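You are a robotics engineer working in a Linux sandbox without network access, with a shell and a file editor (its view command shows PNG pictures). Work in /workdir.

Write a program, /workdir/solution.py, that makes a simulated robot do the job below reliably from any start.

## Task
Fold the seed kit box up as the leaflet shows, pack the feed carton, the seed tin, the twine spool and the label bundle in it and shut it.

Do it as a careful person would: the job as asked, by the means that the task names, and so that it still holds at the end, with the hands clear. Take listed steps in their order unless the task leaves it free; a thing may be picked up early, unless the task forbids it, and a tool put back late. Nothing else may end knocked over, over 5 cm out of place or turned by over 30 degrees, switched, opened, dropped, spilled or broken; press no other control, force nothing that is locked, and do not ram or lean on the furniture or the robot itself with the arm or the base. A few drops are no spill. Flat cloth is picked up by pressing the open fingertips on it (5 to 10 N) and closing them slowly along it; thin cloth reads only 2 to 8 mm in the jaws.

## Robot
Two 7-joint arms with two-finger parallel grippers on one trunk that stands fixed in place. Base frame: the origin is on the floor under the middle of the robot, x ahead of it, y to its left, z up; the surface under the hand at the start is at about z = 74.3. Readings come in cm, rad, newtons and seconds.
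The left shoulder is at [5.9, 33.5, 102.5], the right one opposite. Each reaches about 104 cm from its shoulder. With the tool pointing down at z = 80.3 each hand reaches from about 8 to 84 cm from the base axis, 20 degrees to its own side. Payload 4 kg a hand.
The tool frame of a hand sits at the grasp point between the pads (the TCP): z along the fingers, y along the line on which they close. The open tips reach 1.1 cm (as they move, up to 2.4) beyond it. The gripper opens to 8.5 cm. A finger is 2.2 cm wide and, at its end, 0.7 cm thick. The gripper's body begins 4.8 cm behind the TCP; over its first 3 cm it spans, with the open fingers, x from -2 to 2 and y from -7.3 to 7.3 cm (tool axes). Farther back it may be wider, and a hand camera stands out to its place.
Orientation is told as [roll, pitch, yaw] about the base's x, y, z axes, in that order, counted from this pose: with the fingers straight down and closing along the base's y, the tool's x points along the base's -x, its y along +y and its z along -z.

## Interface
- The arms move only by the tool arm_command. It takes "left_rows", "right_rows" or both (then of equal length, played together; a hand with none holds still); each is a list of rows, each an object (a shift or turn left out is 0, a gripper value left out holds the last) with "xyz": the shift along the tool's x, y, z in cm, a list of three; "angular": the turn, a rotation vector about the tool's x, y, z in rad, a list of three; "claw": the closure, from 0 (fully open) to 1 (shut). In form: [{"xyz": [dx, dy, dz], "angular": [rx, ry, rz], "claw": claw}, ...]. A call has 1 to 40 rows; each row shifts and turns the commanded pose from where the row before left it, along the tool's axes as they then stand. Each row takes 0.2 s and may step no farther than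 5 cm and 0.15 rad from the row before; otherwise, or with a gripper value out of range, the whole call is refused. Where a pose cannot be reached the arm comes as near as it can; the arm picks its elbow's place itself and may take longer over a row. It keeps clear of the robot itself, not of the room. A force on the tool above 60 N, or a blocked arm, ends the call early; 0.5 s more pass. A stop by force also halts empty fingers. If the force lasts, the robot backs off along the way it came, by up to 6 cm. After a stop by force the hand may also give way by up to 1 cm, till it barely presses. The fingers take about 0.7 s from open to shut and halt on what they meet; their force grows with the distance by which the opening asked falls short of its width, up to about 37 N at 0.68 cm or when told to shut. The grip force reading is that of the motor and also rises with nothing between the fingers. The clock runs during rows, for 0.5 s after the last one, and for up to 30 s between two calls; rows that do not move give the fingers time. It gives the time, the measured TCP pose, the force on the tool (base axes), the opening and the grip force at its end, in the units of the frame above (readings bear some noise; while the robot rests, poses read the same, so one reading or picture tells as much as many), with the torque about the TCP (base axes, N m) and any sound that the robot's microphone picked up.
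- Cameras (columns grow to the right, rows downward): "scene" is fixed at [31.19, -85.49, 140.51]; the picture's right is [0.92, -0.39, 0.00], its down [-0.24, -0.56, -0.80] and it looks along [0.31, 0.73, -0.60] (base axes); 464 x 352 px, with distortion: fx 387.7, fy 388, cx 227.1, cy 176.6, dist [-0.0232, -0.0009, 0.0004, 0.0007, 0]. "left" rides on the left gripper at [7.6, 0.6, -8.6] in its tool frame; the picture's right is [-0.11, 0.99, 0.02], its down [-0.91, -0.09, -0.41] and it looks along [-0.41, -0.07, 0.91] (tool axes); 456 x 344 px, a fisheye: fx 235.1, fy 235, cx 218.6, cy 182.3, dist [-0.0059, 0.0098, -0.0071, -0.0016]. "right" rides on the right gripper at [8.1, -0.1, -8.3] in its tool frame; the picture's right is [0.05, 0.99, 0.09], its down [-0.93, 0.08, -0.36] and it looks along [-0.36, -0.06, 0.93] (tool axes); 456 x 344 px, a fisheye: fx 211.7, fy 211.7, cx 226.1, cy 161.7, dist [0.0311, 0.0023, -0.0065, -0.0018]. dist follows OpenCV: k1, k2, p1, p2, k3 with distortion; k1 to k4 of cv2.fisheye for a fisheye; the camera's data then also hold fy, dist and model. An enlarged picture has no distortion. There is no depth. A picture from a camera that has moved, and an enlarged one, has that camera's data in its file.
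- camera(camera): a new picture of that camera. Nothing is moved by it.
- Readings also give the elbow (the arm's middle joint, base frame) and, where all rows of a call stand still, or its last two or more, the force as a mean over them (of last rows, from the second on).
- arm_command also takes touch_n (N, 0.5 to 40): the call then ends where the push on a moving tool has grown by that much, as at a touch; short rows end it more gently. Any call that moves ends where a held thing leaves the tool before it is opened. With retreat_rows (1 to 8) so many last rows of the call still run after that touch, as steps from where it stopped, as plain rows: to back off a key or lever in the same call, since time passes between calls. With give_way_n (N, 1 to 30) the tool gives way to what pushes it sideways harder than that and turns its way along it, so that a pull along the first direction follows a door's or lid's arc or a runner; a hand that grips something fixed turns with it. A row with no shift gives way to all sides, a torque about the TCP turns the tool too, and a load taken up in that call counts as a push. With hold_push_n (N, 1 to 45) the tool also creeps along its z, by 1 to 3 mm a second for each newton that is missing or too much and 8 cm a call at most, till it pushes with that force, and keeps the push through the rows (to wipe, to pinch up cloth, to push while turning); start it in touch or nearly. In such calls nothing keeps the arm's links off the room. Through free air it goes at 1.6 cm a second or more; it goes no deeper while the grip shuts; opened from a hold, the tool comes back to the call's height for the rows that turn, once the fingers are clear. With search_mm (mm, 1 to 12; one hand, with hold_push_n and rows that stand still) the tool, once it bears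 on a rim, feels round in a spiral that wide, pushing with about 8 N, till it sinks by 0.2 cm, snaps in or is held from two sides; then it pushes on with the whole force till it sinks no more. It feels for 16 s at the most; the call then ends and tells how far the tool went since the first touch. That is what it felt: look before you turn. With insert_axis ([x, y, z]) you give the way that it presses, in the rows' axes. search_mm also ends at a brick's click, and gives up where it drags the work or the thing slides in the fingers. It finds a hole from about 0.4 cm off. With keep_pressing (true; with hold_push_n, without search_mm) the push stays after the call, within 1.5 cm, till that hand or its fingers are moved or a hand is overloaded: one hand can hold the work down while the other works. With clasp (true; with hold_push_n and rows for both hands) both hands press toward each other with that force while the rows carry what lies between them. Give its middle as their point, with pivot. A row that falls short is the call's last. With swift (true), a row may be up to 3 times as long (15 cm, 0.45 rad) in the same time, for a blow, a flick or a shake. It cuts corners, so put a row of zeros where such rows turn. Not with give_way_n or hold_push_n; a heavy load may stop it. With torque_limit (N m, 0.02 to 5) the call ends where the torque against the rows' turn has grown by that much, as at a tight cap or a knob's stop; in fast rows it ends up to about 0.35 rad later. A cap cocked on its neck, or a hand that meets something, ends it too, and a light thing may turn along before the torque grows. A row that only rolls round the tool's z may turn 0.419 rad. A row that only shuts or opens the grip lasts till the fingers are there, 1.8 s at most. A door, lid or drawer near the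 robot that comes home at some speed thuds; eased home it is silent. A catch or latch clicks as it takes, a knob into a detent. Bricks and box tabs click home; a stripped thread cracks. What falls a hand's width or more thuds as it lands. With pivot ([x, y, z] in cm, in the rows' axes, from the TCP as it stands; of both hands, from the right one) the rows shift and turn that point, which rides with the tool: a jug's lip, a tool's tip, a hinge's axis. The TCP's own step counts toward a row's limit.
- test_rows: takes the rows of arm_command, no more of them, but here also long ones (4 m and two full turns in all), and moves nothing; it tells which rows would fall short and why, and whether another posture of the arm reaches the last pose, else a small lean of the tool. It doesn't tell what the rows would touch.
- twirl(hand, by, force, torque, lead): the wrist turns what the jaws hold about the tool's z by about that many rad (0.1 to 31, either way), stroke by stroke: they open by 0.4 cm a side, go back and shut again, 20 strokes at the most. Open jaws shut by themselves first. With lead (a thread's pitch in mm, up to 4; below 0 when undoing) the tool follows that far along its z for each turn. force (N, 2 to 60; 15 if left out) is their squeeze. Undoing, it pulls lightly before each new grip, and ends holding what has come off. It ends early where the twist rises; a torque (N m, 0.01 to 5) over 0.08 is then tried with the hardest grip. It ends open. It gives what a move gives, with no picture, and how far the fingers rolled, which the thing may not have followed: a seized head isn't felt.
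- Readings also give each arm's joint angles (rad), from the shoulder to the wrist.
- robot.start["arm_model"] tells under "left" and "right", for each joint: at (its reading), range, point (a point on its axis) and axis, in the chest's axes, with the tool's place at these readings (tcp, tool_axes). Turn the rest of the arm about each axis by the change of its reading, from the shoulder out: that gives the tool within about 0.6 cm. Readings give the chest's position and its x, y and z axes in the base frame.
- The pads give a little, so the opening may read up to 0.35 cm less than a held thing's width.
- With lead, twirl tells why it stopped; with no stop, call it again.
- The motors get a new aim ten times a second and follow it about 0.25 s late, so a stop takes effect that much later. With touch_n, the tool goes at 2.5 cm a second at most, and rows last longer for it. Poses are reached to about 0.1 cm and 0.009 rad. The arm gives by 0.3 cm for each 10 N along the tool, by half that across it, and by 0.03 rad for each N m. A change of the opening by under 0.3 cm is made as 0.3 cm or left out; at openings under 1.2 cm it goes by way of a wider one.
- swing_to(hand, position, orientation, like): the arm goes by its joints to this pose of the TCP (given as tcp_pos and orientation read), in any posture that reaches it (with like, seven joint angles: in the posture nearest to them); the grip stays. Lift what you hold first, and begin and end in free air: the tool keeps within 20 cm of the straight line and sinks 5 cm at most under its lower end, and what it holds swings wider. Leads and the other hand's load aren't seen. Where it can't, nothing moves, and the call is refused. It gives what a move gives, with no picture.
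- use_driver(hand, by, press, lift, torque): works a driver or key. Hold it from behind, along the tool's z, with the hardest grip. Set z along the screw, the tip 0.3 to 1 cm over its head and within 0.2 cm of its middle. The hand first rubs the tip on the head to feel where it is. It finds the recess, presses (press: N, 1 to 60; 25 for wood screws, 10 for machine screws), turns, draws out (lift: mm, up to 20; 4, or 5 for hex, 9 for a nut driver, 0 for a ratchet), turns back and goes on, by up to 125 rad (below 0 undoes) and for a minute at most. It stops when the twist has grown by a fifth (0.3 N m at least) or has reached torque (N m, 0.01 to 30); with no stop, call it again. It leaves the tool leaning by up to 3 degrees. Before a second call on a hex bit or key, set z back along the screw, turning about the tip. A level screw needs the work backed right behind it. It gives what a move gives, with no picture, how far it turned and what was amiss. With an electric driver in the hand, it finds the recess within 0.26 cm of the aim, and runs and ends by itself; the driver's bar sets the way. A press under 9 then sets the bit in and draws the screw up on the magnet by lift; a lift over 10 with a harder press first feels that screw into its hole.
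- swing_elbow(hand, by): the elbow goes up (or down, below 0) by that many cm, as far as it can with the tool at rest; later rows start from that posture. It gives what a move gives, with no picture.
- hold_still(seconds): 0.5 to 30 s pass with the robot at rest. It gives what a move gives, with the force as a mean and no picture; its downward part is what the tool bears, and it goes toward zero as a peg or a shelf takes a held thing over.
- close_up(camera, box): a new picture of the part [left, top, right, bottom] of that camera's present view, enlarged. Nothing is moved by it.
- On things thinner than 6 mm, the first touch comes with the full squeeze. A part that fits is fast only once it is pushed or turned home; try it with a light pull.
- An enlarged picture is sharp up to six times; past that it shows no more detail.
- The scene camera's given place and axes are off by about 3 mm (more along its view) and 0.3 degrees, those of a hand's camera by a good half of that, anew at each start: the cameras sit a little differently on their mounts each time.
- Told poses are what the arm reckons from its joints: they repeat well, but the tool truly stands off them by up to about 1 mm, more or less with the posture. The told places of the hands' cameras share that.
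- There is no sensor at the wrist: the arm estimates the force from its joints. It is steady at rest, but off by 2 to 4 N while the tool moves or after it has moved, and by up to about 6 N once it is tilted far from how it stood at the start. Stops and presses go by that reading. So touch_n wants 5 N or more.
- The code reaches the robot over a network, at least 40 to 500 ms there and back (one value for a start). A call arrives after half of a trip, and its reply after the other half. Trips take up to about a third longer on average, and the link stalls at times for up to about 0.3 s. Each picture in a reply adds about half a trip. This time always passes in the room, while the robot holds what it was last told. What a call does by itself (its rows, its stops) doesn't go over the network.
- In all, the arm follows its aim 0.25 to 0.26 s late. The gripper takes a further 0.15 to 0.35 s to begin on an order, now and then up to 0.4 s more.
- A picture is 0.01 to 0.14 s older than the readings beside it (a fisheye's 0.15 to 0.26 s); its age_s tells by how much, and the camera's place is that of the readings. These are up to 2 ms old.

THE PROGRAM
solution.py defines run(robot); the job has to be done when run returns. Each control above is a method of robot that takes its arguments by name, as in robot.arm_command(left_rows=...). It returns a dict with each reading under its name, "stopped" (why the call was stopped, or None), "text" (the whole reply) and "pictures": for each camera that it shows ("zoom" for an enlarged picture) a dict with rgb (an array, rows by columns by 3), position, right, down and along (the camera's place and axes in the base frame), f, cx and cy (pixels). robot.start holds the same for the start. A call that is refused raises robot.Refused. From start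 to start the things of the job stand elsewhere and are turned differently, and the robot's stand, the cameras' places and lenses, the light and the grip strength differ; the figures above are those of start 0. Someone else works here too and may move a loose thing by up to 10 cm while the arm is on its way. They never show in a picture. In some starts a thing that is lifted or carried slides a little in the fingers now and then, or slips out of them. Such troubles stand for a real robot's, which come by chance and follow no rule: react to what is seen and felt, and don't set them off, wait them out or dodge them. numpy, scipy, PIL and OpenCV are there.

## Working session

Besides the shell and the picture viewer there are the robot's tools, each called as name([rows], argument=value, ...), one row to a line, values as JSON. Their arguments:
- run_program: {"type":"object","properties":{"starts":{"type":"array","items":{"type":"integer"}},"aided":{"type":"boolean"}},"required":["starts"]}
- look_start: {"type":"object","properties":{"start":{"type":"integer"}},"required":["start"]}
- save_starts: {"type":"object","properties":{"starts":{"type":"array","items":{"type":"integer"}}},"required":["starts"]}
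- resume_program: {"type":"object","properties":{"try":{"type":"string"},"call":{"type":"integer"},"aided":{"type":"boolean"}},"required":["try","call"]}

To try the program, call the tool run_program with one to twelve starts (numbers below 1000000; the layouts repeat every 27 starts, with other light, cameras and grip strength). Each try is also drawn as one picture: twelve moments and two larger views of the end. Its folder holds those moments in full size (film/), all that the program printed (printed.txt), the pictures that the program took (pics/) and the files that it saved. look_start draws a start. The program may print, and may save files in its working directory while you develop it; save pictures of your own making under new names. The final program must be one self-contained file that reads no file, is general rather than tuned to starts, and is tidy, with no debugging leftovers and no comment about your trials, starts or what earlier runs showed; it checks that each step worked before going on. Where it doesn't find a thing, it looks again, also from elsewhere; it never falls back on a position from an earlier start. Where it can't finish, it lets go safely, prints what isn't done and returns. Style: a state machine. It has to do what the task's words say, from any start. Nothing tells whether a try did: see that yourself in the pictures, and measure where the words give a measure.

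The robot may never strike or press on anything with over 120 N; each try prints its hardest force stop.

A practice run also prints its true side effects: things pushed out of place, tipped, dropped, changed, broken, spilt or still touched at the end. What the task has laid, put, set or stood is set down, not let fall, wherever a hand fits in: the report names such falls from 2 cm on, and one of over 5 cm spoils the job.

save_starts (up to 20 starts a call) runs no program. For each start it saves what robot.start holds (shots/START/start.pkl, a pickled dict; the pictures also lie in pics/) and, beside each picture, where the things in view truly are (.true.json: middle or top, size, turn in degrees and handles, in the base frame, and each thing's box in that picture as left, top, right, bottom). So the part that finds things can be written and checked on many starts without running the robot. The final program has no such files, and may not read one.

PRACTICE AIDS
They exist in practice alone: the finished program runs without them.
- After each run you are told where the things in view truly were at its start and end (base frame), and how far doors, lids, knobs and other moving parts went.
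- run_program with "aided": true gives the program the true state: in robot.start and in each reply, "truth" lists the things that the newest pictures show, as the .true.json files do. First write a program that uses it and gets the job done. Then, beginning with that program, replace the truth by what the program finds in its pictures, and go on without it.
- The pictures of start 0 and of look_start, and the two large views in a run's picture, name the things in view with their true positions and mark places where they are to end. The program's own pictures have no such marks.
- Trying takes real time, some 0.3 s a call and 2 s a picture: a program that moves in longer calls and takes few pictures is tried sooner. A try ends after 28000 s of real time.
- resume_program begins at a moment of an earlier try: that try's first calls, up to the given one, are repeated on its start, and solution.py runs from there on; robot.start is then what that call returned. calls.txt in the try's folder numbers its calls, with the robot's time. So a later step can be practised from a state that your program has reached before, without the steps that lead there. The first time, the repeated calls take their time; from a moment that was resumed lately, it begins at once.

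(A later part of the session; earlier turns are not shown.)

run_program(starts=[4057,4322,4593,4865,5138,5412,5683,5954,6227,6499,6772,7046])

```text
start 4057: the program ran to its end; ended at 910 s after 344 calls; force stops 0; side effects: none; picture: runs/071_start4057/film.png
truly, at the start (base frame, cm): seed kit box middle [51.8, -6.9, 73.6], turned 20.0 degrees; feed carton middle [70.8, -41.9, 74.5], turned -141.0 degrees; seed kit box inside top [51.7, -6.7, 73.8], turned 20.0 degrees; seed tin middle [41.6, -32.0, 74.5], turned 163.0 degrees; twine spool middle [49.4, 34.9, 74.5], turned 5.0 degrees; label bundle middle [66.7, 26.6, 74.3], turned -37.0 degrees; seed kit box right lid wing middle [55.0, 17.1, 73.6], turned to 0.0 degrees (shut 90.0, open 0.0); seed kit box lid middle [44.6, 12.9, 73.6], turned to -0.0 degrees (shut 90.0, open 0.0); seed kit box lid flap middle [41.2, 22.2, 73.6], turned to 0.0 degrees (shut 90.0, open 0.0); seed kit box right back ear middle [59.7, 7.4, 73.6], turned to 0.0 degrees (shut 90.0, open 0.0); seed kit box back wall middle [48.1, 3.3, 73.6], turned to -0.0 degrees (shut 90.0, open 0.0); seed kit box left front ear middle [43.9, -21.2, 73.6], turned to -0.0 degrees (shut 90.0, open 0.0); seed kit box wall top middle [56.5, -19.9, 73.6], turned to -0.0 degrees (shut 90.0, open 0.0); seed kit box inner wall middle [57.5, -22.6, 73.6], turned to -0.0 degrees (shut 90.0, open 0.0); seed kit box front wall middle [55.5, -17.1, 73.6], turned to -0.0 degrees (shut 90.0, open 0.0); seed kit box left lid wing middle [33.9, 9.4, 73.6], turned to 0.0 degrees (shut 90.0, open 0.0)
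truly, at the end (base frame, cm): seed kit box inside top [48.4, -3.2, 73.8], turned 0.0 degrees; seed kit box wall top middle [48.5, -11.2, 78.9], turned to 86.4 degrees (shut 90.0, open 0.0); seed kit box lid middle [48.4, -2.7, 78.9], turned to 91.7 degrees (shut 90.0, open 0.0); seed kit box lid flap middle [48.5, -10.4, 76.8], turned to 88.1 degrees (shut 90.0, open 0.0); seed kit box inner wall middle [48.5, -10.8, 76.4], turned to 92.8 degrees (shut 90.0, open 0.0); seed kit box front wall middle [48.5, -11.5, 76.3], turned to 89.5 degrees (shut 90.0, open 0.0); seed kit box right lid wing middle [57.7, -3.0, 76.9], turned to 89.5 degrees (shut 90.0, open 0.0); seed kit box left lid wing middle [39.2, -3.1, 76.9], turned to 89.8 degrees (shut 90.0, open 0.0); seed kit box right side middle [58.1, -3.3, 76.3], turned to 89.2 degrees (shut 90.0, open 0.0); seed kit box left side middle [38.8, -3.4, 76.3], turned to 89.2 degrees (shut 90.0, open 0.0); seed kit box back wall middle [48.4, 4.9, 76.3], turned to 88.1 degrees (shut 90.0, open 0.0); lobelia nursery pot middle [84.7, 34.4, 79.6], turned 23.0 degrees
truly, parts that move: seed kit box right lid wing turns from 90 (shut) to 0 (open) degrees: 0 at the start, -0.1 to 150.5 on the way, 89.5 at the end; seed kit box lid turns from 90 (shut) to 0 (open) degrees: -0 at the start, -1.5 to 91.7 on the way, 91.7 at the end; seed kit box lid flap turns from 90 (shut) to 0 (open) degrees: 0 at the start, -28.2 to 103.5 on the way, 88.1 at the end; seed kit box right back ear turns from 90 (shut) to 0 (open) degrees: 0 at the start, -7.6 to 152 on the way, 89.5 at the end; seed kit box back wall turns from 90 (shut) to 0 (open) degrees: -0 at the start, -2.4 to 90.5 on the way, 88.1 at the end; seed kit box left front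 ear turns from 90 (shut) to 0 (open) degrees: -0 at the start, -1.5 to 140.3 on the way, 89.6 at the end; seed kit box wall top turns from 90 (shut) to 0 (open) degrees: -0 at the start, -0 to 98.2 on the way, 86.4 at the end; seed kit box inner wall turns from 90 (shut) to 0 (open) degrees: -0 at the start, -0 to 108.2 on the way, 92.8 at the end
The box is folded, packed and shut.

start 4322: the program ran to its end; ended at 1018 s after 459 calls; force stops 0; side effects: none; picture: runs/071_start4322/film.png
truly, at the start (base frame, cm): seed kit box middle [49.1, -6.0, 73.9], turned -146.0 degrees; feed carton middle [55.2, -58.7, 74.8], turned 29.0 degrees; seed kit box inside top [49.2, -6.2, 74.1], turned -146.0 degrees; seed tin middle [46.5, 29.5, 74.8], turned -4.0 degrees; twine spool middle [67.2, 30.6, 74.8], turned 44.0 degrees; label bundle middle [56.3, -43.8, 74.7], turned 122.0 degrees; seed kit box left front ear middle [53.4, 9.7, 73.9], turned to -0.0 degrees (shut 90.0, open 0.0); seed kit box wall top middle [41.5, 5.5, 73.9], turned to -0.0 degrees (shut 90.0, open 0.0); seed kit box inner wall middle [39.8, 7.9, 73.9], turned to -0.0 degrees (shut 90.0, open 0.0); seed kit box front wall middle [43.1, 3.0, 73.9], turned to -0.0 degrees (shut 90.0, open 0.0); seed kit box left side middle [59.4, 0.8, 73.9], turned to 0.0 degrees (shut 90.0, open 0.0); seed kit box right lid wing middle [51.7, -30.1, 73.9], turned to 0.0 degrees (shut 90.0, open 0.0); seed kit box right back ear middle [44.8, -21.8, 73.9], turned to 0.0 degrees (shut 90.0, open 0.0); seed kit box lid middle [60.8, -23.6, 73.9], turned to 0.0 degrees (shut 90.0, open 0.0); seed kit box left back ear middle [65.3, -8.2, 73.9], turned to 0.0 degrees (shut 90.0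, open 0.0); seed kit box lid flap middle [66.3, -31.8, 73.9], turned to 0.0 degrees (shut 90.0, open 0.0)
truly, at the end (base frame, cm): seed kit box middle [46.7, 3.0, 73.9], turned -180.0 degrees; feed carton middle [46.8, 4.8, 75.1], turned 90.0 degrees; seed kit box inside top [46.7, 2.8, 74.1], turned -180.0 degrees; seed tin middle [41.0, 3.1, 75.1], turned -5.0 degrees; twine spool middle [52.6, 3.2, 75.1], turned 44.0 degrees; label bundle middle [48.9, -44.8, 74.7], turned 122.0 degrees; seed kit box lid flap middle [46.8, -21.7, 88.2], turned to 57.7 degrees (shut 90.0, open 0.0); seed kit box right lid wing middle [37.5, -14.8, 83.4], turned to 89.5 degrees (shut 90.0, open 0.0); seed kit box lid middle [46.8, -15.7, 81.5], turned to -0.8 degrees (shut 90.0, open 0.0); seed kit box left lid wing middle [56.0, -14.7, 83.4], turned to 89.4 degrees (shut 90.0, open 0.0); seed kit box wall top middle [46.7, 10.9, 79.3], turned to 86.3 degrees (shut 90.0, open 0.0); seed kit box front wall middle [46.7, 11.2, 76.6], turned to 89.5 degrees (shut 90.0, open 0.0); seed kit box inner wall middle [46.7, 10.5, 76.7], turned to 93.0 degrees (shut 90.0, open 0.0); seed kit box left front ear middle [53.5, 10.9, 76.6], turned to 89.6 degrees (shut 90.0, open 0.0); seed kit box right back ear middle [40.0, -4.9, 76.6], turned to 89.5 degrees (shut 90.0, open 0.0); seed kit box back wall middle [46.7, -7.3, 75.5], turned to 36.4 degrees (shut 90.0, open 0.0)
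truly, parts that move: seed kit box left front ear turns from 90 (shut) to 0 (open) degrees: -0 at the start, -14.1 to 139.9 on the way, 89.6 at the end; seed kit box wall top turns from 90 (shut) to 0 (open) degrees: -0 at the start, -0 to 98.1 on the way, 86.3 at the end; seed kit box inner wall turns from 90 (shut) to 0 (open) degrees: -0 at the start, -0 to 108 on the way, 93 at the end; seed kit box front wall turns from 90 (shut) to 0 (open) degrees: -0 at the start, -0 to 90.6 on the way, 89.5 at the end; seed kit box left side turns from 90 (shut) to 0 (open) degrees: 0 at the start, 0 to 142.9 on the way, 89.1 at the end; seed kit box right lid wing turns from 90 (shut) to 0 (open) degrees: 0 at the start, -0.2 to 150.6 on the way, 89.5 at the end; seed kit box right back ear turns from 90 (shut) to 0 (open) degrees: 0 at the start, -0.3 to 152 on the way, 89.5 at the end; seed kit box lid turns from 90 (shut) to 0 (open) degrees: 0 at the start, -1.2 to 11.4 on the way, -0.8 at the end
Trying to pack the things: the twine spool is not where it was seen.
Trying to pack the things: the twine spool is not where it was seen.
Trying to pack the things: the twine spool is not where it was seen.
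Trying to pack the things: the twine spool is not where it was seen.
Trying to pack the things: the twine spool is not where it was seen.
Not done: pack the things; shut the lid
Not packed: twine spool, label bundle

start 4593: the program ran to its end; ended at 891 s after 332 calls; force stops 0; side effects: none; picture: runs/071_start4593/film.png
truly, at the start (base frame, cm): seed kit box middle [60.1, -9.2, 75.0], turned 137.0 degrees; feed carton middle [67.7, 28.9, 75.9], turned 22.0 degrees; seed kit box inside top [59.9, -9.3, 75.2], turned 137.0 degrees; seed tin middle [56.1, -43.8, 75.9], turned -30.0 degrees; twine spool middle [53.4, 20.6, 75.9], turned 114.0 degrees; label bundle middle [75.3, -34.7, 75.7], turned -149.0 degrees; seed kit box left lid wing middle [53.5, -32.5, 75.0], turned to 0.0 degrees (shut 90.0, open 0.0); seed kit box lid middle [45.6, -24.6, 75.0], turned to -0.0 degrees (shut 90.0, open 0.0); seed kit box lid flap middle [38.8, -31.7, 75.0], turned to 0.0 degrees (shut 90.0, open 0.0); seed kit box left back ear middle [61.6, -25.5, 75.0], turned to 0.0 degrees (shut 90.0, open 0.0); seed kit box back wall middle [52.6, -17.1, 75.0], turned to -0.0 degrees (shut 90.0, open 0.0); seed kit box right front ear middle [58.5, 7.1, 75.0], turned to -0.0 degrees (shut 90.0, open 0.0); seed kit box right side middle [51.1, -0.7, 75.0], turned to 0.0 degrees (shut 90.0, open 0.0); seed kit box right lid wing middle [37.1, -17.1, 75.0], turned to 0.0 degrees (shut 90.0, open 0.0); seed kit box right back ear middle [43.7, -8.6, 75.0], turned to 0.0 degrees (shut 90.0, open 0.0); seed kit box left side middle [69.0, -17.6, 75.0], turned to 0.0 degrees (shut 90.0, open 0.0)
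truly, at the end (base frame, cm): seed kit box inside top [52.6, 3.3, 75.2], turned 180.0 degrees; seed kit box wall top middle [52.6, 11.4, 80.4], turned to 86.6 degrees (shut 90.0, open 0.0); seed kit box lid middle [52.6, 2.9, 80.4], turned to 90.6 degrees (shut 90.0, open 0.0); seed kit box lid flap middle [52.6, 10.6, 78.2], turned to 89.4 degrees (shut 90.0, open 0.0); seed kit box inner wall middle [52.6, 11.0, 77.8], turned to 92.6 degrees (shut 90.0, open 0.0); seed kit box front wall middle [52.6, 11.7, 77.7], turned to 89.5 degrees (shut 90.0, open 0.0); seed kit box left lid wing middle [61.8, 3.3, 78.3], turned to 89.6 degrees (shut 90.0, open 0.0); seed kit box right lid wing middle [43.4, 3.3, 78.3], turned to 89.8 degrees (shut 90.0, open 0.0); seed kit box left side middle [62.3, 3.5, 77.7], turned to 89.2 degrees (shut 90.0, open 0.0); seed kit box right side middle [42.9, 3.5, 77.7], turned to 89.2 degrees (shut 90.0, open 0.0); seed kit box back wall middle [52.6, -4.7, 77.7], turned to 89.2 degrees (shut 90.0, open 0.0); leaflet middle [91.4, -7.1, 88.1], turned -84.0 degrees; gold coleus nursery pot middle [69.0, 49.0, 81.0], turned -45.0 degrees
truly, parts that move: seed kit box left lid wing turns from 90 (shut) to 0 (open) degrees: 0 at the start, 0 to 150.7 on the way, 89.6 at the end; seed kit box lid turns from 90 (shut) to 0 (open) degrees: -0 at the start, -1.7 to 90.6 on the way, 90.6 at the end; seed kit box lid flap turns from 90 (shut) to 0 (open) degrees: 0 at the start, -26 to 106.3 on the way, 89.4 at the end; seed kit box left back ear turns from 90 (shut) to 0 (open) degrees: 0 at the start, -17.1 to 151.2 on the way, 89.6 at the end; seed kit box back wall turns from 90 (shut) to 0 (open) degrees: -0 at the start, -2.4 to 90.5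 on the way, 89.2 at the end; seed kit box right front ear turns from 90 (shut) to 0 (open) degrees: -0 at the start, -0.7 to 140.2 on the way, 89.6 at the end; seed kit box right side turns from 90 (shut) to 0 (open) degrees: 0 at the start, -6.7 to 134.3 on the way, 89.2 at the end; seed kit box right lid wing turns from 90 (shut) to 0 (open) degrees: 0 at the start, -2 to 150.9 on the way, 89.8 at the end
The box is folded, packed and shut.

start 4865: the program ran to its end; ended at 962 s after 393 calls; force stops 0; side effects: none; picture: runs/071_start4865/film.png
truly, at the start (base frame, cm): seed kit box middle [41.1, 0.3, 74.9], turned 166.0 degrees; feed carton middle [62.7, -40.6, 75.9], turned 142.0 degrees; seed kit box inside top [41.0, 0.2, 75.1], turned 166.0 degrees; seed tin middle [67.9, 22.8, 75.8], turned 131.0 degrees; twine spool middle [44.6, 38.9, 75.8], turned 125.0 degrees; label bundle middle [44.1, -34.9, 75.6], turned 47.0 degrees; seed kit box inner wall middle [45.1, 16.6, 74.9], turned to -0.0 degrees (shut 90.0, open 0.0); seed kit box wall top middle [44.4, 13.7, 74.9], turned to -0.0 degrees (shut 90.0, open 0.0); seed kit box front wall middle [43.7, 10.8, 74.9], turned to -0.0 degrees (shut 90.0, open 0.0); seed kit box left front ear middle [55.6, 7.8, 74.9], turned to -0.0 degrees (shut 90.0, open 0.0); seed kit box lid middle [36.0, -20.2, 74.9], turned to 0.0 degrees (shut 90.0, open 0.0); seed kit box left lid wing middle [46.9, -23.2, 74.9], turned to 0.0 degrees (shut 90.0, open 0.0); seed kit box back wall middle [38.5, -10.2, 74.9], turned to -0.0 degrees (shut 90.0, open 0.0); seed kit box left back ear middle [50.5, -13.1, 74.9], turned to 0.0 degrees (shut 90.0, open 0.0); seed kit box right front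 ear middle [31.7, 13.7, 74.9], turned to -0.0 degrees (shut 90.0, open 0.0); seed kit box lid flap middle [33.7, -29.7, 74.9], turned to 0.0 degrees (shut 90.0, open 0.0)
truly, at the end (base frame, cm): seed kit box inside top [41.0, 3.3, 75.1], turned 180.0 degrees; seed kit box wall top middle [41.1, 11.4, 80.3], turned to 86.5 degrees (shut 90.0, open 0.0); seed kit box lid middle [41.0, 2.9, 80.3], turned to 91.0 degrees (shut 90.0, open 0.0); seed kit box lid flap middle [41.1, 10.6, 78.1], turned to 89.0 degrees (shut 90.0, open 0.0); seed kit box inner wall middle [41.1, 11.0, 77.7], turned to 92.7 degrees (shut 90.0, open 0.0); seed kit box front wall middle [41.1, 11.7, 77.6], turned to 89.5 degrees (shut 90.0, open 0.0); seed kit box left lid wing middle [50.2, 3.2, 78.2], turned to 90.0 degrees (shut 90.0, open 0.0); seed kit box right lid wing middle [31.8, 3.3, 78.2], turned to 89.8 degrees (shut 90.0, open 0.0); seed kit box left side middle [50.7, 3.4, 77.6], turned to 89.2 degrees (shut 90.0, open 0.0); seed kit box right side middle [31.3, 3.6, 77.6], turned to 89.2 degrees (shut 90.0, open 0.0); seed kit box back wall middle [40.9, -4.7, 77.6], turned to 88.9 degrees (shut 90.0, open 0.0)
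truly, parts that move: seed kit box inner wall turns from 90 (shut) to 0 (open) degrees: -0 at the start, -0 to 108.3 on the way, 92.7 at the end; seed kit box wall top turns from 90 (shut) to 0 (open) degrees: -0 at the start, -0 to 98.3 on the way, 86.5 at the end; seed kit box front wall turns from 90 (shut) to 0 (open) degrees: -0 at the start, -0 to 90.6 on the way, 89.5 at the end; seed kit box left front ear turns from 90 (shut) to 0 (open) degrees: -0 at the start, -19.2 to 140.2 on the way, 89.6 at the end; seed kit box lid turns from 90 (shut) to 0 (open) degrees: 0 at the start, -1.1 to 91 on the way, 91 at the end; seed kit box left lid wing turns from 90 (shut) to 0 (open) degrees: 0 at the start, 0 to 151.4 on the way, 90 at the end; seed kit box back wall turns from 90 (shut) to 0 (open) degrees: -0 at the start, -2.5 to 90.5 on the way, 88.9 at the end; seed kit box left back ear turns from 90 (shut) to 0 (open) degrees: 0 at the start, -19.5 to 151.6 on the way, 89.5 at the end
Trying to put the things out of the blank's way: the thing has slipped out of the fingers.
Trying to pack the things: the thing has slipped out of the fingers.
Trying to pack the things: the thing has slipped out of the fingers.
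The box is folded, packed and shut.

start 5138: the program ran to its end; ended at 968 s after 378 calls; force stops 0; side effects: none; picture: runs/071_start5138/film.png
truly, at the start (base frame, cm): seed kit box middle [47.1, -4.7, 73.9], turned 161.0 degrees; feed carton middle [65.8, -20.2, 74.8], turned -101.0 degrees; seed kit box inside top [47.1, -4.9, 74.1], turned 161.0 degrees; seed tin middle [39.6, 27.4, 74.7], turned 150.0 degrees; twine spool middle [57.0, 16.6, 74.8], turned -100.0 degrees; label bundle middle [42.3, -47.8, 74.6], turned -116.0 degrees; seed kit box right front ear middle [39.1, 9.5, 73.9], turned to -0.0 degrees (shut 90.0, open 0.0); seed kit box wall top middle [51.7, 8.4, 73.9], turned to -0.0 degrees (shut 90.0, open 0.0); seed kit box front wall middle [50.7, 5.5, 73.9], turned to -0.0 degrees (shut 90.0, open 0.0); seed kit box inner wall middle [52.7, 11.1, 73.9], turned to -0.0 degrees (shut 90.0, open 0.0); seed kit box right side middle [35.5, -0.6, 73.9], turned to 0.0 degrees (shut 90.0, open 0.0); seed kit box left lid wing middle [50.7, -28.7, 73.9], turned to 0.0 degrees (shut 90.0, open 0.0); seed kit box left back ear middle [55.2, -18.9, 73.9], turned to 0.0 degrees (shut 90.0, open 0.0); seed kit box lid middle [40.2, -24.6, 73.9], turned to 0.0 degrees (shut 90.0, open 0.0); seed kit box back wall middle [43.6, -14.9, 73.9], turned to -0.0 degrees (shut 90.0, open 0.0); seed kit box left front ear middle [62.3, 1.4, 73.9], turned to -0.0 degrees (shut 90.0, open 0.0)
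truly, at the end (base frame, cm): seed kit box inside top [41.8, 3.5, 74.1], turned -179.0 degrees; seed kit box wall top middle [41.7, 11.5, 79.3], turned to 86.1 degrees (shut 90.0, open 0.0); seed kit box lid middle [41.8, 3.2, 79.2], turned to 90.3 degrees (shut 90.0, open 0.0); seed kit box lid flap middle [41.7, 10.8, 77.0], turned to 89.8 degrees (shut 90.0, open 0.0); seed kit box inner wall middle [41.7, 11.2, 76.7], turned to 93.1 degrees (shut 90.0, open 0.0); seed kit box front wall middle [41.7, 11.9, 76.6], turned to 89.5 degrees (shut 90.0, open 0.0); seed kit box right lid wing middle [32.6, 3.4, 77.2], turned to 89.5 degrees (shut 90.0, open 0.0); seed kit box left lid wing middle [51.0, 3.6, 77.2], turned to 89.9 degrees (shut 90.0, open 0.0); seed kit box right side middle [32.1, 3.6, 76.6], turned to 89.2 degrees (shut 90.0, open 0.0); seed kit box left side middle [51.5, 3.8, 76.6], turned to 89.2 degrees (shut 90.0, open 0.0); seed kit box back wall middle [41.9, -4.5, 76.6], turned to 89.7 degrees (shut 90.0, open 0.0); leaflet middle [82.3, -10.1, 87.1], turned -90.0 degrees
truly, parts that move: seed kit box right front ear turns from 90 (shut) to 0 (open) degrees: -0 at the start, -0.8 to 139.8 on the way, 89.6 at the end; seed kit box wall top turns from 90 (shut) to 0 (open) degrees: -0 at the start, -0 to 98 on the way, 86.1 at the end; seed kit box front wall turns from 90 (shut) to 0 (open) degrees: -0 at the start, -0 to 90.6 on the way, 89.5 at the end; seed kit box inner wall turns from 90 (shut) to 0 (open) degrees: -0 at the start, -0 to 108.6 on the way, 93.1 at the end; seed kit box right side turns from 90 (shut) to 0 (open) degrees: 0 at the start, -4.8 to 133.5 on the way, 89.2 at the end; seed kit box left lid wing turns from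 90 (shut) to 0 (open) degrees: 0 at the start, 0 to 151.1 on the way, 89.9 at the end; seed kit box left back ear turns from 90 (shut) to 0 (open) degrees: 0 at the start, -17.5 to 152 on the way, 89.6 at the end; seed kit box lid turns from 90 (shut) to 0 (open) degrees: 0 at the start, -1.1 to 90.3 on the way, 90.3 at the end
Trying to pack the things: the fingers have missed the label bundle.
The box is folded, packed and shut.

start 5412: the program ran to its end; ended at 904 s after 334 calls; force stops 0; side effects: none; picture: runs/071_start5412/film.png
truly, at the start (base frame, cm): seed kit box middle [65.5, 4.5, 75.0], turned 165.0 degrees; feed carton middle [67.0, -35.1, 75.9], turned 129.0 degrees; seed kit box inside top [65.5, 4.4, 75.2], turned 165.0 degrees; seed tin middle [54.4, -35.4, 75.8], turned -40.0 degrees; twine spool middle [59.0, 31.4, 75.9], turned 104.0 degrees; label bundle middle [80.5, 28.4, 75.7], turned 45.0 degrees; seed kit box lid flap middle [57.5, -25.4, 75.0], turned to 0.0 degrees (shut 90.0, open 0.0); seed kit box right lid wing middle [49.1, -13.3, 75.0], turned to 0.0 degrees (shut 90.0, open 0.0); seed kit box lid middle [60.1, -15.9, 75.0], turned to 0.0 degrees (shut 90.0, open 0.0); seed kit box right front ear middle [56.4, 18.1, 75.0], turned to -0.0 degrees (shut 90.0, open 0.0); seed kit box right back ear middle [50.9, -2.7, 75.0], turned to 0.0 degrees (shut 90.0, open 0.0); seed kit box right side middle [53.6, 7.7, 75.0], turned to 0.0 degrees (shut 90.0, open 0.0); seed kit box back wall middle [62.7, -5.9, 75.0], turned to -0.0 degrees (shut 90.0, open 0.0); seed kit box left lid wing middle [70.8, -19.1, 75.0], turned to 0.0 degrees (shut 90.0, open 0.0); seed kit box left back ear middle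 [74.6, -9.0, 75.0], turned to 0.0 degrees (shut 90.0, open 0.0); seed kit box front wall middle [68.3, 15.0, 75.0], turned to -0.0 degrees (shut 90.0, open 0.0)
truly, at the end (base frame, cm): seed kit box inside top [55.3, 3.2, 75.2], turned -180.0 degrees; seed kit box wall top middle [55.3, 11.2, 80.3], turned to 86.1 degrees (shut 90.0, open 0.0); seed kit box lid flap middle [55.3, 10.4, 78.3], turned to 87.8 degrees (shut 90.0, open 0.0); seed kit box lid middle [55.3, 2.6, 80.4], turned to 91.8 degrees (shut 90.0, open 0.0); seed kit box inner wall middle [55.3, 10.8, 77.8], turned to 93.1 degrees (shut 90.0, open 0.0); seed kit box front wall middle [55.3, 11.5, 77.7], turned to 89.5 degrees (shut 90.0, open 0.0); seed kit box right lid wing middle [46.1, 3.0, 78.4], turned to 89.7 degrees (shut 90.0, open 0.0); seed kit box left lid wing middle [64.5, 3.0, 78.4], turned to 89.8 degrees (shut 90.0, open 0.0); seed kit box right side middle [45.6, 3.3, 77.7], turned to 89.2 degrees (shut 90.0, open 0.0); seed kit box left side middle [65.0, 3.4, 77.7], turned to 89.2 degrees (shut 90.0, open 0.0); seed kit box back wall middle [55.3, -4.9, 77.7], turned to 87.6 degrees (shut 90.0, open 0.0); leaflet middle [92.3, -15.1, 88.1], turned -85.0 degrees
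truly, parts that move: seed kit box lid flap turns from 90 (shut) to 0 (open) degrees: 0 at the start, -25.5 to 102.1 on the way, 87.8 at the end; seed kit box right lid wing turns from 90 (shut) to 0 (open) degrees: 0 at the start, -6.7 to 150.8 on the way, 89.7 at the end; seed kit box lid turns from 90 (shut) to 0 (open) degrees: 0 at the start, -1.1 to 91.8 on the way, 91.8 at the end; seed kit box right front ear turns from 90 (shut) to 0 (open) degrees: -0 at the start, -1.4 to 140.4 on the way, 89.6 at the end; seed kit box right back ear turns from 90 (shut) to 0 (open) degrees: 0 at the start, -0.3 to 152.4 on the way, 89.7 at the end; seed kit box right side turns from 90 (shut) to 0 (open) degrees: 0 at the start, -7.6 to 133.8 on the way, 89.2 at the end; seed kit box back wall turns from 90 (shut) to 0 (open) degrees: -0 at the start, -2.4 to 90.5 on the way, 87.6 at the end; seed kit box left lid wing turns from 90 (shut) to 0 (open) degrees: 0 at the start, 0 to 151 on the way, 89.8 at the end
The box is folded, packed and shut.

start 5683: the program ran to its end; ended at 896 s after 356 calls; force stops 0; side effects: none; picture: runs/071_start5683/film.png
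truly, at the start (base frame, cm): seed kit box middle [54.6, -5.1, 75.0], turned 148.0 degrees; feed carton middle [49.8, 19.5, 75.9], turned -133.0 degrees; seed kit box inside top [54.5, -5.3, 75.2], turned 148.0 degrees; seed tin middle [69.0, 30.1, 75.8], turned -47.0 degrees; twine spool middle [57.7, -40.8, 75.9], turned -77.0 degrees; label bundle middle [61.3, -54.4, 75.7], turned -123.0 degrees; seed kit box left lid wing middle [52.6, -29.3, 75.0], turned to 0.0 degrees (shut 90.0, open 0.0); seed kit box lid flap middle [38.0, -31.3, 75.0], turned to 0.0 degrees (shut 90.0, open 0.0); seed kit box lid middle [43.2, -23.0, 75.0], turned to 0.0 degrees (shut 90.0, open 0.0); seed kit box left back ear middle [59.2, -20.8, 75.0], turned to 0.0 degrees (shut 90.0, open 0.0); seed kit box right front ear middle [49.9, 10.6, 75.0], turned to -0.0 degrees (shut 90.0, open 0.0); seed kit box right side middle [44.1, 1.5, 75.0], turned to 0.0 degrees (shut 90.0, open 0.0); seed kit box back wall middle [48.8, -14.3, 75.0], turned to -0.0 degrees (shut 90.0, open 0.0); seed kit box front wall middle [60.3, 4.0, 75.0], turned to -0.0 degrees (shut 90.0, open 0.0); seed kit box wall top middle [61.9, 6.6, 75.0], turned to -0.0 degrees (shut 90.0, open 0.0); seed kit box inner wall middle [63.5, 9.0, 75.0], turned to -0.0 degrees (shut 90.0, open 0.0)
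truly, at the end (base frame, cm): seed kit box inside top [48.3, 3.5, 75.2], turned -180.0 degrees; seed kit box wall top middle [48.3, 11.5, 80.3], turned to 85.8 degrees (shut 90.0, open 0.0); seed kit box lid middle [48.3, 3.0, 80.3], turned to 91.7 degrees (shut 90.0, open 0.0); seed kit box lid flap middle [48.3, 10.7, 78.1], turned to 88.1 degrees (shut 90.0, open 0.0); seed kit box inner wall middle [48.3, 11.2, 77.8], turned to 93.4 degrees (shut 90.0, open 0.0); seed kit box front wall middle [48.3, 11.9, 77.7], turned to 89.5 degrees (shut 90.0, open 0.0); seed kit box left front ear middle [55.0, 11.5, 77.7], turned to 89.6 degrees (shut 90.0, open 0.0); seed kit box right lid wing middle [39.1, 3.3, 78.3], turned to 89.7 degrees (shut 90.0, open 0.0); seed kit box left lid wing middle [57.5, 3.4, 78.3], turned to 89.7 degrees (shut 90.0, open 0.0); seed kit box right side middle [38.6, 3.7, 77.7], turned to 89.2 degrees (shut 90.0, open 0.0); seed kit box left side middle [58.0, 3.7, 77.7], turned to 89.2 degrees (shut 90.0, open 0.0); seed kit box back wall middle [48.3, -4.6, 77.7], turned to 88.1 degrees (shut 90.0, open 0.0)
truly, parts that move: seed kit box left lid wing turns from 90 (shut) to 0 (open) degrees: 0 at the start, 0 to 150.9 on the way, 89.7 at the end; seed kit box lid flap turns from 90 (shut) to 0 (open) degrees: 0 at the start, -26.2 to 104.6 on the way, 88.1 at the end; seed kit box lid turns from 90 (shut) to 0 (open) degrees: 0 at the start, -1.1 to 91.7 on the way, 91.7 at the end; seed kit box left back ear turns from 90 (shut) to 0 (open) degrees: 0 at the start, -17.5 to 151.7 on the way, 89.5 at the end; seed kit box right front ear turns from 90 (shut) to 0 (open) degrees: -0 at the start, -1.1 to 140.3 on the way, 89.6 at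 the end; seed kit box right side turns from 90 (shut) to 0 (open) degrees: 0 at the start, -5.1 to 133.4 on the way, 89.2 at the end; seed kit box back wall turns from 90 (shut) to 0 (open) degrees: -0 at the start, -2.4 to 90.5 on the way, 88.1 at the end; seed kit box front wall turns from 90 (shut) to 0 (open) degrees: -0 at the start, -0 to 90.6 on the way, 89.5 at the end
Trying to pack the things: the fingers have missed the twine spool.
The box is folded, packed and shut.

start 5954: the program ran to its end; ended at 911 s after 356 calls; force stops 0; side effects: none; picture: runs/071_start5954/film.png
truly, at the start (base frame, cm): seed kit box middle [63.6, -3.4, 73.4], turned 170.0 degrees; feed carton middle [70.5, 32.0, 74.2], turned 78.0 degrees; seed kit box inside top [63.6, -3.5, 73.5], turned 170.0 degrees; seed tin middle [54.2, -41.7, 74.1], turned 147.0 degrees; twine spool middle [53.5, 23.9, 74.2], turned -6.0 degrees; label bundle middle [69.7, -50.8, 74.0], turned 25.0 degrees; seed kit box lid middle [59.9, -24.2, 73.4], turned to 0.0 degrees (shut 90.0, open 0.0); seed kit box lid flap middle [58.3, -33.9, 73.4], turned to 0.0 degrees (shut 90.0, open 0.0); seed kit box right lid wing middle [48.8, -22.6, 73.4], turned to 0.0 degrees (shut 90.0, open 0.0); seed kit box right front ear middle [53.3, 9.3, 73.4], turned to -0.0 degrees (shut 90.0, open 0.0); seed kit box left lid wing middle [71.0, -26.5, 73.4], turned to 0.0 degrees (shut 90.0, open 0.0); seed kit box back wall middle [61.7, -14.0, 73.4], turned to -0.0 degrees (shut 90.0, open 0.0); seed kit box right back ear middle [49.6, -11.9, 73.4], turned to 0.0 degrees (shut 90.0, open 0.0); seed kit box inner wall middle [66.5, 13.1, 73.4], turned to -0.0 degrees (shut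 90.0, open 0.0); seed kit box wall top middle [66.0, 10.2, 73.4], turned to -0.0 degrees (shut 90.0, open 0.0); seed kit box front wall middle [65.4, 7.3, 73.4], turned to -0.0 degrees (shut 90.0, open 0.0)
truly, at the end (base frame, cm): seed kit box inside top [55.8, 3.6, 73.5], turned -180.0 degrees; seed kit box wall top middle [55.8, 11.6, 78.7], turned to 86.0 degrees (shut 90.0, open 0.0); seed kit box lid middle [55.8, 3.1, 78.7], turned to 92.0 degrees (shut 90.0, open 0.0); seed kit box lid flap middle [55.8, 10.8, 76.6], turned to 87.7 degrees (shut 90.0, open 0.0); seed kit box inner wall middle [55.8, 11.2, 76.1], turned to 93.2 degrees (shut 90.0, open 0.0); seed kit box front wall middle [55.8, 12.0, 76.0], turned to 89.5 degrees (shut 90.0, open 0.0); seed kit box left front ear middle [62.6, 11.6, 76.0], turned to 89.6 degrees (shut 90.0, open 0.0); seed kit box right lid wing middle [46.6, 3.4, 76.7], turned to 89.2 degrees (shut 90.0, open 0.0); seed kit box left lid wing middle [65.1, 3.4, 76.7], turned to 89.1 degrees (shut 90.0, open 0.0); seed kit box right side middle [46.2, 3.8, 76.0], turned to 89.2 degrees (shut 90.0, open 0.0); seed kit box left side middle [65.5, 3.8, 76.0], turned to 89.2 degrees (shut 90.0, open 0.0); seed kit box back wall middle [55.8, -4.5, 76.0], turned to 87.6 degrees (shut 90.0, open 0.0)
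truly, parts that move: seed kit box lid turns from 90 (shut) to 0 (open) degrees: 0 at the start, -1.1 to 92 on the way, 92 at the end; seed kit box lid flap turns from 90 (shut) to 0 (open) degrees: 0 at the start, -25.7 to 102 on the way, 87.7 at the end; seed kit box right lid wing turns from 90 (shut) to 0 (open) degrees: 0 at the start, -0.2 to 150.6 on the way, 89.2 at the end; seed kit box right front ear turns from 90 (shut) to 0 (open) degrees: -0 at the start, -1.4 to 140 on the way, 89.6 at the end; seed kit box left lid wing turns from 90 (shut) to 0 (open) degrees: 0 at the start, -0.5 to 150.5 on the way, 89.1 at the end; seed kit box back wall turns from 90 (shut) to 0 (open) degrees: -0 at the start, -2.2 to 90.5 on the way, 87.6 at the end; seed kit box right back ear turns from 90 (shut) to 0 (open) degrees: 0 at the start, -0.2 to 152.8 on the way, 89.5 at the end; seed kit box inner wall turns from 90 (shut) to 0 (open) degrees: -0 at the start, -0 to 109.5 on the way, 93.2 at the end
Trying to fold the far side up: the fingers do not hold the card.
The box is folded, packed and shut.

start 6227: the program ran to its end; ended at 998 s after 397 calls; force stops 0; side effects: none; picture: runs/071_start6227/film.png
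truly, at the start (base frame, cm): seed kit box middle [60.4, 3.7, 74.1], turned 163.0 degrees; feed carton middle [70.6, 27.3, 75.0], turned 174.0 degrees; seed kit box inside top [60.4, 3.5, 74.3], turned 163.0 degrees; seed tin middle [48.3, 33.0, 75.0], turned 90.0 degrees; twine spool middle [72.2, -20.5, 74.9], turned 4.0 degrees; label bundle middle [47.0, -36.2, 74.8], turned 128.0 degrees; seed kit box right front ear middle [51.8, 17.6, 74.1], turned to -0.0 degrees (shut 90.0, open 0.0); seed kit box inner wall middle [65.3, 19.7, 74.1], turned to -0.0 degrees (shut 90.0, open 0.0); seed kit box wall top middle [64.5, 16.9, 74.1], turned to -0.0 degrees (shut 90.0, open 0.0); seed kit box lid flap middle [51.3, -25.9, 74.1], turned to 0.0 degrees (shut 90.0, open 0.0); seed kit box front wall middle [63.6, 14.0, 74.1], turned to -0.0 degrees (shut 90.0, open 0.0); seed kit box lid middle [54.2, -16.5, 74.1], turned to 0.0 degrees (shut 90.0, open 0.0); seed kit box right lid wing middle [43.4, -13.5, 74.1], turned to 0.0 degrees (shut 90.0, open 0.0); seed kit box left lid wing middle [64.9, -20.1, 74.1], turned to 0.0 degrees (shut 90.0, open 0.0); seed kit box right side middle [48.6, 7.3, 74.1], turned to 0.0 degrees (shut 90.0, open 0.0); seed kit box back wall middle [57.2, -6.7, 74.1], turned to -0.0 degrees (shut 90.0, open 0.0)
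truly, at the end (base frame, cm): seed kit box inside top [52.6, 3.2, 74.3], turned 180.0 degrees; seed kit box wall top middle [52.6, 11.2, 79.4], turned to 86.0 degrees (shut 90.0, open 0.0); seed kit box lid middle [52.6, 2.7, 79.4], turned to 92.1 degrees (shut 90.0, open 0.0); seed kit box lid flap middle [52.6, 10.4, 77.3], turned to 87.6 degrees (shut 90.0, open 0.0); seed kit box inner wall middle [52.6, 10.8, 76.8], turned to 93.2 degrees (shut 90.0, open 0.0); seed kit box front wall middle [52.6, 11.6, 76.8], turned to 89.5 degrees (shut 90.0, open 0.0); seed kit box right lid wing middle [43.4, 3.0, 77.4], turned to 89.5 degrees (shut 90.0, open 0.0); seed kit box left lid wing middle [61.9, 3.0, 77.4], turned to 89.2 degrees (shut 90.0, open 0.0); seed kit box right side middle [42.9, 3.4, 76.8], turned to 89.3 degrees (shut 90.0, open 0.0); seed kit box left side middle [62.3, 3.4, 76.8], turned to 89.3 degrees (shut 90.0, open 0.0); seed kit box back wall middle [52.6, -4.9, 76.8], turned to 87.6 degrees (shut 90.0, open 0.0); white daisy nursery pot middle [41.3, -56.7, 80.1], turned 129.0 degrees
truly, parts that move: seed kit box right front ear turns from 90 (shut) to 0 (open) degrees: -0 at the start, -0.8 to 140 on the way, 89.6 at the end; seed kit box inner wall turns from 90 (shut) to 0 (open) degrees: -0 at the start, -0 to 108.3 on the way, 93.2 at the end; seed kit box wall top turns from 90 (shut) to 0 (open) degrees: -0 at the start, -0 to 98.2 on the way, 86 at the end; seed kit box lid flap turns from 90 (shut) to 0 (open) degrees: 0 at the start, -25.6 to 104 on the way, 87.6 at the end; seed kit box front wall turns from 90 (shut) to 0 (open) degrees: -0 at the start, -0 to 90.6 on the way, 89.5 at the end; seed kit box lid turns from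 90 (shut) to 0 (open) degrees: 0 at the start, -1.1 to 92.1 on the way, 92.1 at the end; seed kit box right lid wing turns from 90 (shut) to 0 (open) degrees: 0 at the start, -5.9 to 150.5 on the way, 89.5 at the end; seed kit box left lid wing turns from 90 (shut) to 0 (open) degrees: 0 at the start, -0.6 to 150.1 on the way, 89.2 at the end
Trying to pack the things: the thing has slipped out of the fingers.
Trying to pack the things: the label bundle has been moved.
The box is folded, packed and shut.

start 6499: the program ran to its end; ended at 900 s after 333 calls; force stops 0; side effects: none; picture: runs/071_start6499/film.png
truly, at the start (base frame, cm): seed kit box middle [44.9, 9.8, 74.3], turned -158.0 degrees; feed carton middle [71.5, -19.7, 75.2], turned -141.0 degrees; seed kit box inside top [44.9, 9.6, 74.4], turned -158.0 degrees; seed tin middle [50.9, 39.5, 75.1], turned 141.0 degrees; twine spool middle [68.6, 36.3, 75.1], turned -26.0 degrees; label bundle middle [48.1, -35.1, 75.0], turned -97.0 degrees; seed kit box lid middle [52.8, -9.8, 74.3], turned to 0.0 degrees (shut 90.0, open 0.0); seed kit box lid flap middle [56.4, -18.9, 74.3], turned to 0.0 degrees (shut 90.0, open 0.0); seed kit box right lid wing middle [42.5, -14.3, 74.3], turned to 0.0 degrees (shut 90.0, open 0.0); seed kit box left lid wing middle [63.3, -5.9, 74.3], turned to 0.0 degrees (shut 90.0, open 0.0); seed kit box back wall middle [48.9, -0.3, 74.3], turned to -0.0 degrees (shut 90.0, open 0.0); seed kit box right back ear middle [37.5, -4.8, 74.3], turned to 0.0 degrees (shut 90.0, open 0.0); seed kit box left back ear middle [60.3, 4.4, 74.3], turned to 0.0 degrees (shut 90.0, open 0.0); seed kit box left front ear middle [52.3, 24.4, 74.3], turned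 to -0.0 degrees (shut 90.0, open 0.0); seed kit box inner wall middle [38.6, 25.3, 74.3], turned to -0.0 degrees (shut 90.0, open 0.0); seed kit box wall top middle [39.7, 22.6, 74.3], turned to -0.0 degrees (shut 90.0, open 0.0)
truly, at the end (base frame, cm): seed kit box inside top [43.1, 3.2, 74.4], turned 180.0 degrees; seed kit box wall top middle [43.1, 11.2, 79.6], turned to 86.3 degrees (shut 90.0, open 0.0); seed kit box lid middle [43.1, 2.8, 79.6], turned to 90.4 degrees (shut 90.0, open 0.0); seed kit box lid flap middle [43.1, 10.5, 77.4], turned to 89.7 degrees (shut 90.0, open 0.0); seed kit box inner wall middle [43.1, 10.8, 77.0], turned to 93.0 degrees (shut 90.0, open 0.0); seed kit box front wall middle [43.1, 11.5, 76.9], turned to 89.5 degrees (shut 90.0, open 0.0); seed kit box right lid wing middle [33.9, 3.2, 77.5], turned to 89.6 degrees (shut 90.0, open 0.0); seed kit box left lid wing middle [52.3, 3.1, 77.5], turned to 89.6 degrees (shut 90.0, open 0.0); seed kit box right side middle [33.4, 3.4, 76.9], turned to 89.2 degrees (shut 90.0, open 0.0); seed kit box left side middle [52.8, 3.3, 76.9], turned to 89.2 degrees (shut 90.0, open 0.0); seed kit box back wall middle [43.0, -4.8, 76.9], turned to 89.7 degrees (shut 90.0, open 0.0)
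truly, parts that move: seed kit box lid turns from 90 (shut) to 0 (open) degrees: 0 at the start, -1.1 to 90.4 on the way, 90.4 at the end; seed kit box lid flap turns from 90 (shut) to 0 (open) degrees: 0 at the start, -24.1 to 105.3 on the way, 89.7 at the end; seed kit box right lid wing turns from 90 (shut) to 0 (open) degrees: 0 at the start, -0.3 to 150.7 on the way, 89.6 at the end; seed kit box left lid wing turns from 90 (shut) to 0 (open) degrees: 0 at the start, 0 to 150.7 on the way, 89.6 at the end; seed kit box back wall turns from 90 (shut) to 0 (open) degrees: -0 at the start, -2.4 to 90.5 on the way, 89.7 at the end; seed kit box right back ear turns from 90 (shut) to 0 (open) degrees: 0 at the start, 0 to 152 on the way, 89.6 at the end; seed kit box left back ear turns from 90 (shut) to 0 (open) degrees: 0 at the start, -14.8 to 152.1 on the way, 89.6 at the end; seed kit box left front ear turns from 90 (shut) to 0 (open) degrees: -0 at the start, -14.6 to 140.2 on the way, 89.6 at the end
The box is folded, packed and shut.

start 6772: the program ran to its end; ended at 951 s after 356 calls; force stops 0; side effects: none; picture: runs/071_start6772/film.png
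truly, at the start (base frame, cm): seed kit box middle [44.7, 7.4, 74.4], turned 180.0 degrees; feed carton middle [44.4, 40.8, 75.3], turned -148.0 degrees; seed kit box inside top [44.7, 7.2, 74.6], turned 180.0 degrees; seed tin middle [60.3, 29.6, 75.2], turned 174.0 degrees; twine spool middle [42.6, -37.7, 75.2], turned -121.0 degrees; label bundle middle [62.9, -32.2, 75.2], turned -107.0 degrees; seed kit box wall top middle [44.7, 21.2, 74.4], turned to -0.0 degrees (shut 90.0, open 0.0); seed kit box inner wall middle [44.7, 24.2, 74.4], turned to -0.0 degrees (shut 90.0, open 0.0); seed kit box front wall middle [44.7, 18.2, 74.4], turned to -0.0 degrees (shut 90.0, open 0.0); seed kit box lid middle [44.5, -13.7, 74.4], turned to 0.0 degrees (shut 90.0, open 0.0); seed kit box left front ear middle [57.0, 18.1, 74.4], turned to -0.0 degrees (shut 90.0, open 0.0); seed kit box lid flap middle [44.5, -23.6, 74.4], turned to 0.0 degrees (shut 90.0, open 0.0); seed kit box right lid wing middle [33.3, -14.0, 74.4], turned to 0.0 degrees (shut 90.0, open 0.0); seed kit box back wall middle [44.6, -3.4, 74.4], turned to -0.0 degrees (shut 90.0, open 0.0); seed kit box left lid wing middle [55.8, -14.1, 74.4], turned to 0.0 degrees (shut 90.0, open 0.0); seed kit box left side middle [57.0, 7.3, 74.4], turned to 0.0 degrees (shut 90.0, open 0.0)
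truly, at the end (base frame, cm): seed kit box inside top [43.9, 3.3, 74.6], turned -180.0 degrees; seed kit box wall top middle [43.9, 11.3, 79.8], turned to 86.8 degrees (shut 90.0, open 0.0); seed kit box lid middle [43.9, 2.8, 79.8], turned to 91.4 degrees (shut 90.0, open 0.0); seed kit box lid flap middle [43.9, 10.5, 77.6], turned to 88.4 degrees (shut 90.0, open 0.0); seed kit box inner wall middle [43.9, 11.0, 77.2], turned to 92.5 degrees (shut 90.0, open 0.0); seed kit box front wall middle [43.9, 11.7, 77.1], turned to 89.5 degrees (shut 90.0, open 0.0); seed kit box right lid wing middle [34.7, 3.1, 77.7], turned to 89.7 degrees (shut 90.0, open 0.0); seed kit box left lid wing middle [53.2, 3.2, 77.7], turned to 89.2 degrees (shut 90.0, open 0.0); seed kit box right side middle [34.3, 3.4, 77.1], turned to 89.2 degrees (shut 90.0, open 0.0); seed kit box left side middle [53.6, 3.5, 77.1], turned to 89.2 degrees (shut 90.0, open 0.0); seed kit box back wall middle [44.0, -4.7, 77.1], turned to 88.5 degrees (shut 90.0, open 0.0); leaflet middle [84.7, -12.2, 87.6], turned -84.0 degrees
truly, parts that move: seed kit box wall top turns from 90 (shut) to 0 (open) degrees: -0 at the start, -0 to 98.1 on the way, 86.8 at the end; seed kit box inner wall turns from 90 (shut) to 0 (open) degrees: -0 at the start, -0 to 108.2 on the way, 92.5 at the end; seed kit box front wall turns from 90 (shut) to 0 (open) degrees: -0 at the start, -0 to 90.6 on the way, 89.5 at the end; seed kit box lid turns from 90 (shut) to 0 (open) degrees: 0 at the start, -1.7 to 91.4 on the way, 91.4 at the end; seed kit box left front ear turns from 90 (shut) to 0 (open) degrees: -0 at the start, -16.5 to 140.5 on the way, 89.6 at the end; seed kit box lid flap turns from 90 (shut)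 to 0 (open) degrees: 0 at the start, -25.5 to 106.3 on the way, 88.4 at the end; seed kit box right lid wing turns from 90 (shut) to 0 (open) degrees: 0 at the start, -0.4 to 150.7 on the way, 89.7 at the end; seed kit box back wall turns from 90 (shut) to 0 (open) degrees: -0 at the start, -2.3 to 90.5 on the way, 88.5 at the end
Trying to pack the things: the fingers have missed the feed carton.
The box is folded, packed and shut.

start 7046: the program ran to its end; ended at 944 s after 345 calls; force stops 0; side effects: none; picture: runs/071_start7046/film.png
truly, at the start (base frame, cm): seed kit box middle [39.4, 9.1, 74.2], turned 166.0 degrees; feed carton middle [46.6, 47.1, 75.1], turned -84.0 degrees; seed kit box inside top [39.4, 8.9, 74.4], turned 166.0 degrees; seed tin middle [31.3, -31.3, 75.0], turned -51.0 degrees; twine spool middle [33.8, 41.4, 75.0], turned 170.0 degrees; label bundle middle [50.0, -17.3, 75.0], turned -102.0 degrees; leaflet middle [73.1, 24.3, 87.3], turned -83.0 degrees; seed kit box inner wall middle [43.4, 25.3, 74.2], turned to -0.0 degrees (shut 90.0, open 0.0); seed kit box wall top middle [42.7, 22.5, 74.2], turned to -0.0 degrees (shut 90.0, open 0.0); seed kit box left front ear middle [53.9, 16.6, 74.2], turned to -0.0 degrees (shut 90.0, open 0.0); seed kit box front wall middle [42.0, 19.6, 74.2], turned to -0.0 degrees (shut 90.0, open 0.0); seed kit box left back ear middle [48.8, -4.3, 74.2], turned to 0.0 degrees (shut 90.0, open 0.0); seed kit box left lid wing middle [45.3, -14.5, 74.2], turned to 0.0 degrees (shut 90.0, open 0.0); seed kit box back wall middle [36.8, -1.5, 74.2], turned to -0.0 degrees (shut 90.0, open 0.0); seed kit box lid middle [34.4, -11.5, 74.2], turned to 0.0 degrees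 (shut 90.0, open 0.0); seed kit box left side middle [51.4, 6.1, 74.2], turned to 0.0 degrees (shut 90.0, open 0.0)
truly, at the end (base frame, cm): seed kit box inside top [41.2, 3.3, 74.4], turned -180.0 degrees; seed kit box wall top middle [41.1, 11.3, 79.5], turned to 86.1 degrees (shut 90.0, open 0.0); seed kit box lid middle [41.2, 2.9, 79.5], turned to 90.7 degrees (shut 90.0, open 0.0); seed kit box lid flap middle [41.1, 10.6, 77.3], turned to 89.4 degrees (shut 90.0, open 0.0); seed kit box inner wall middle [41.1, 10.9, 76.9], turned to 93.1 degrees (shut 90.0, open 0.0); seed kit box front wall middle [41.1, 11.7, 76.9], turned to 89.5 degrees (shut 90.0, open 0.0); seed kit box right lid wing middle [32.0, 3.2, 77.5], turned to 89.9 degrees (shut 90.0, open 0.0); seed kit box left lid wing middle [50.4, 3.3, 77.5], turned to 89.8 degrees (shut 90.0, open 0.0); seed kit box right side middle [31.5, 3.4, 76.9], turned to 89.2 degrees (shut 90.0, open 0.0); seed kit box left side middle [50.8, 3.5, 76.9], turned to 89.2 degrees (shut 90.0, open 0.0); seed kit box back wall middle [41.2, -4.7, 76.9], turned to 89.3 degrees (shut 90.0, open 0.0); leaflet middle [73.1, 24.3, 87.3], turned -83.0 degrees
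truly, parts that move: seed kit box inner wall turns from 90 (shut) to 0 (open) degrees: -0 at the start, -0 to 108.6 on the way, 93.1 at the end; seed kit box wall top turns from 90 (shut) to 0 (open) degrees: -0 at the start, -0 to 98.1 on the way, 86.1 at the end; seed kit box left front ear turns from 90 (shut) to 0 (open) degrees: -0 at the start, -19.2 to 140 on the way, 89.6 at the end; seed kit box front wall turns from 90 (shut) to 0 (open) degrees: -0 at the start, -0 to 90.6 on the way, 89.5 at the end; seed kit box left back ear turns from 90 (shut) to 0 (open) degrees: 0 at the start, -19.5 to 151.9 on the way, 89.6 at the end; seed kit box left lid wing turns from 90 (shut) to 0 (open) degrees: 0 at the start, -0.1 to 151 on the way, 89.8 at the end; seed kit box back wall turns from 90 (shut) to 0 (open) degrees: -0 at the start, -2.4 to 90.5 on the way, 89.3 at the end; seed kit box lid turns from 90 (shut) to 0 (open) degrees: 0 at the start, -1.3 to 90.7 on the way, 90.7 at the end
The box is folded, packed and shut.
```

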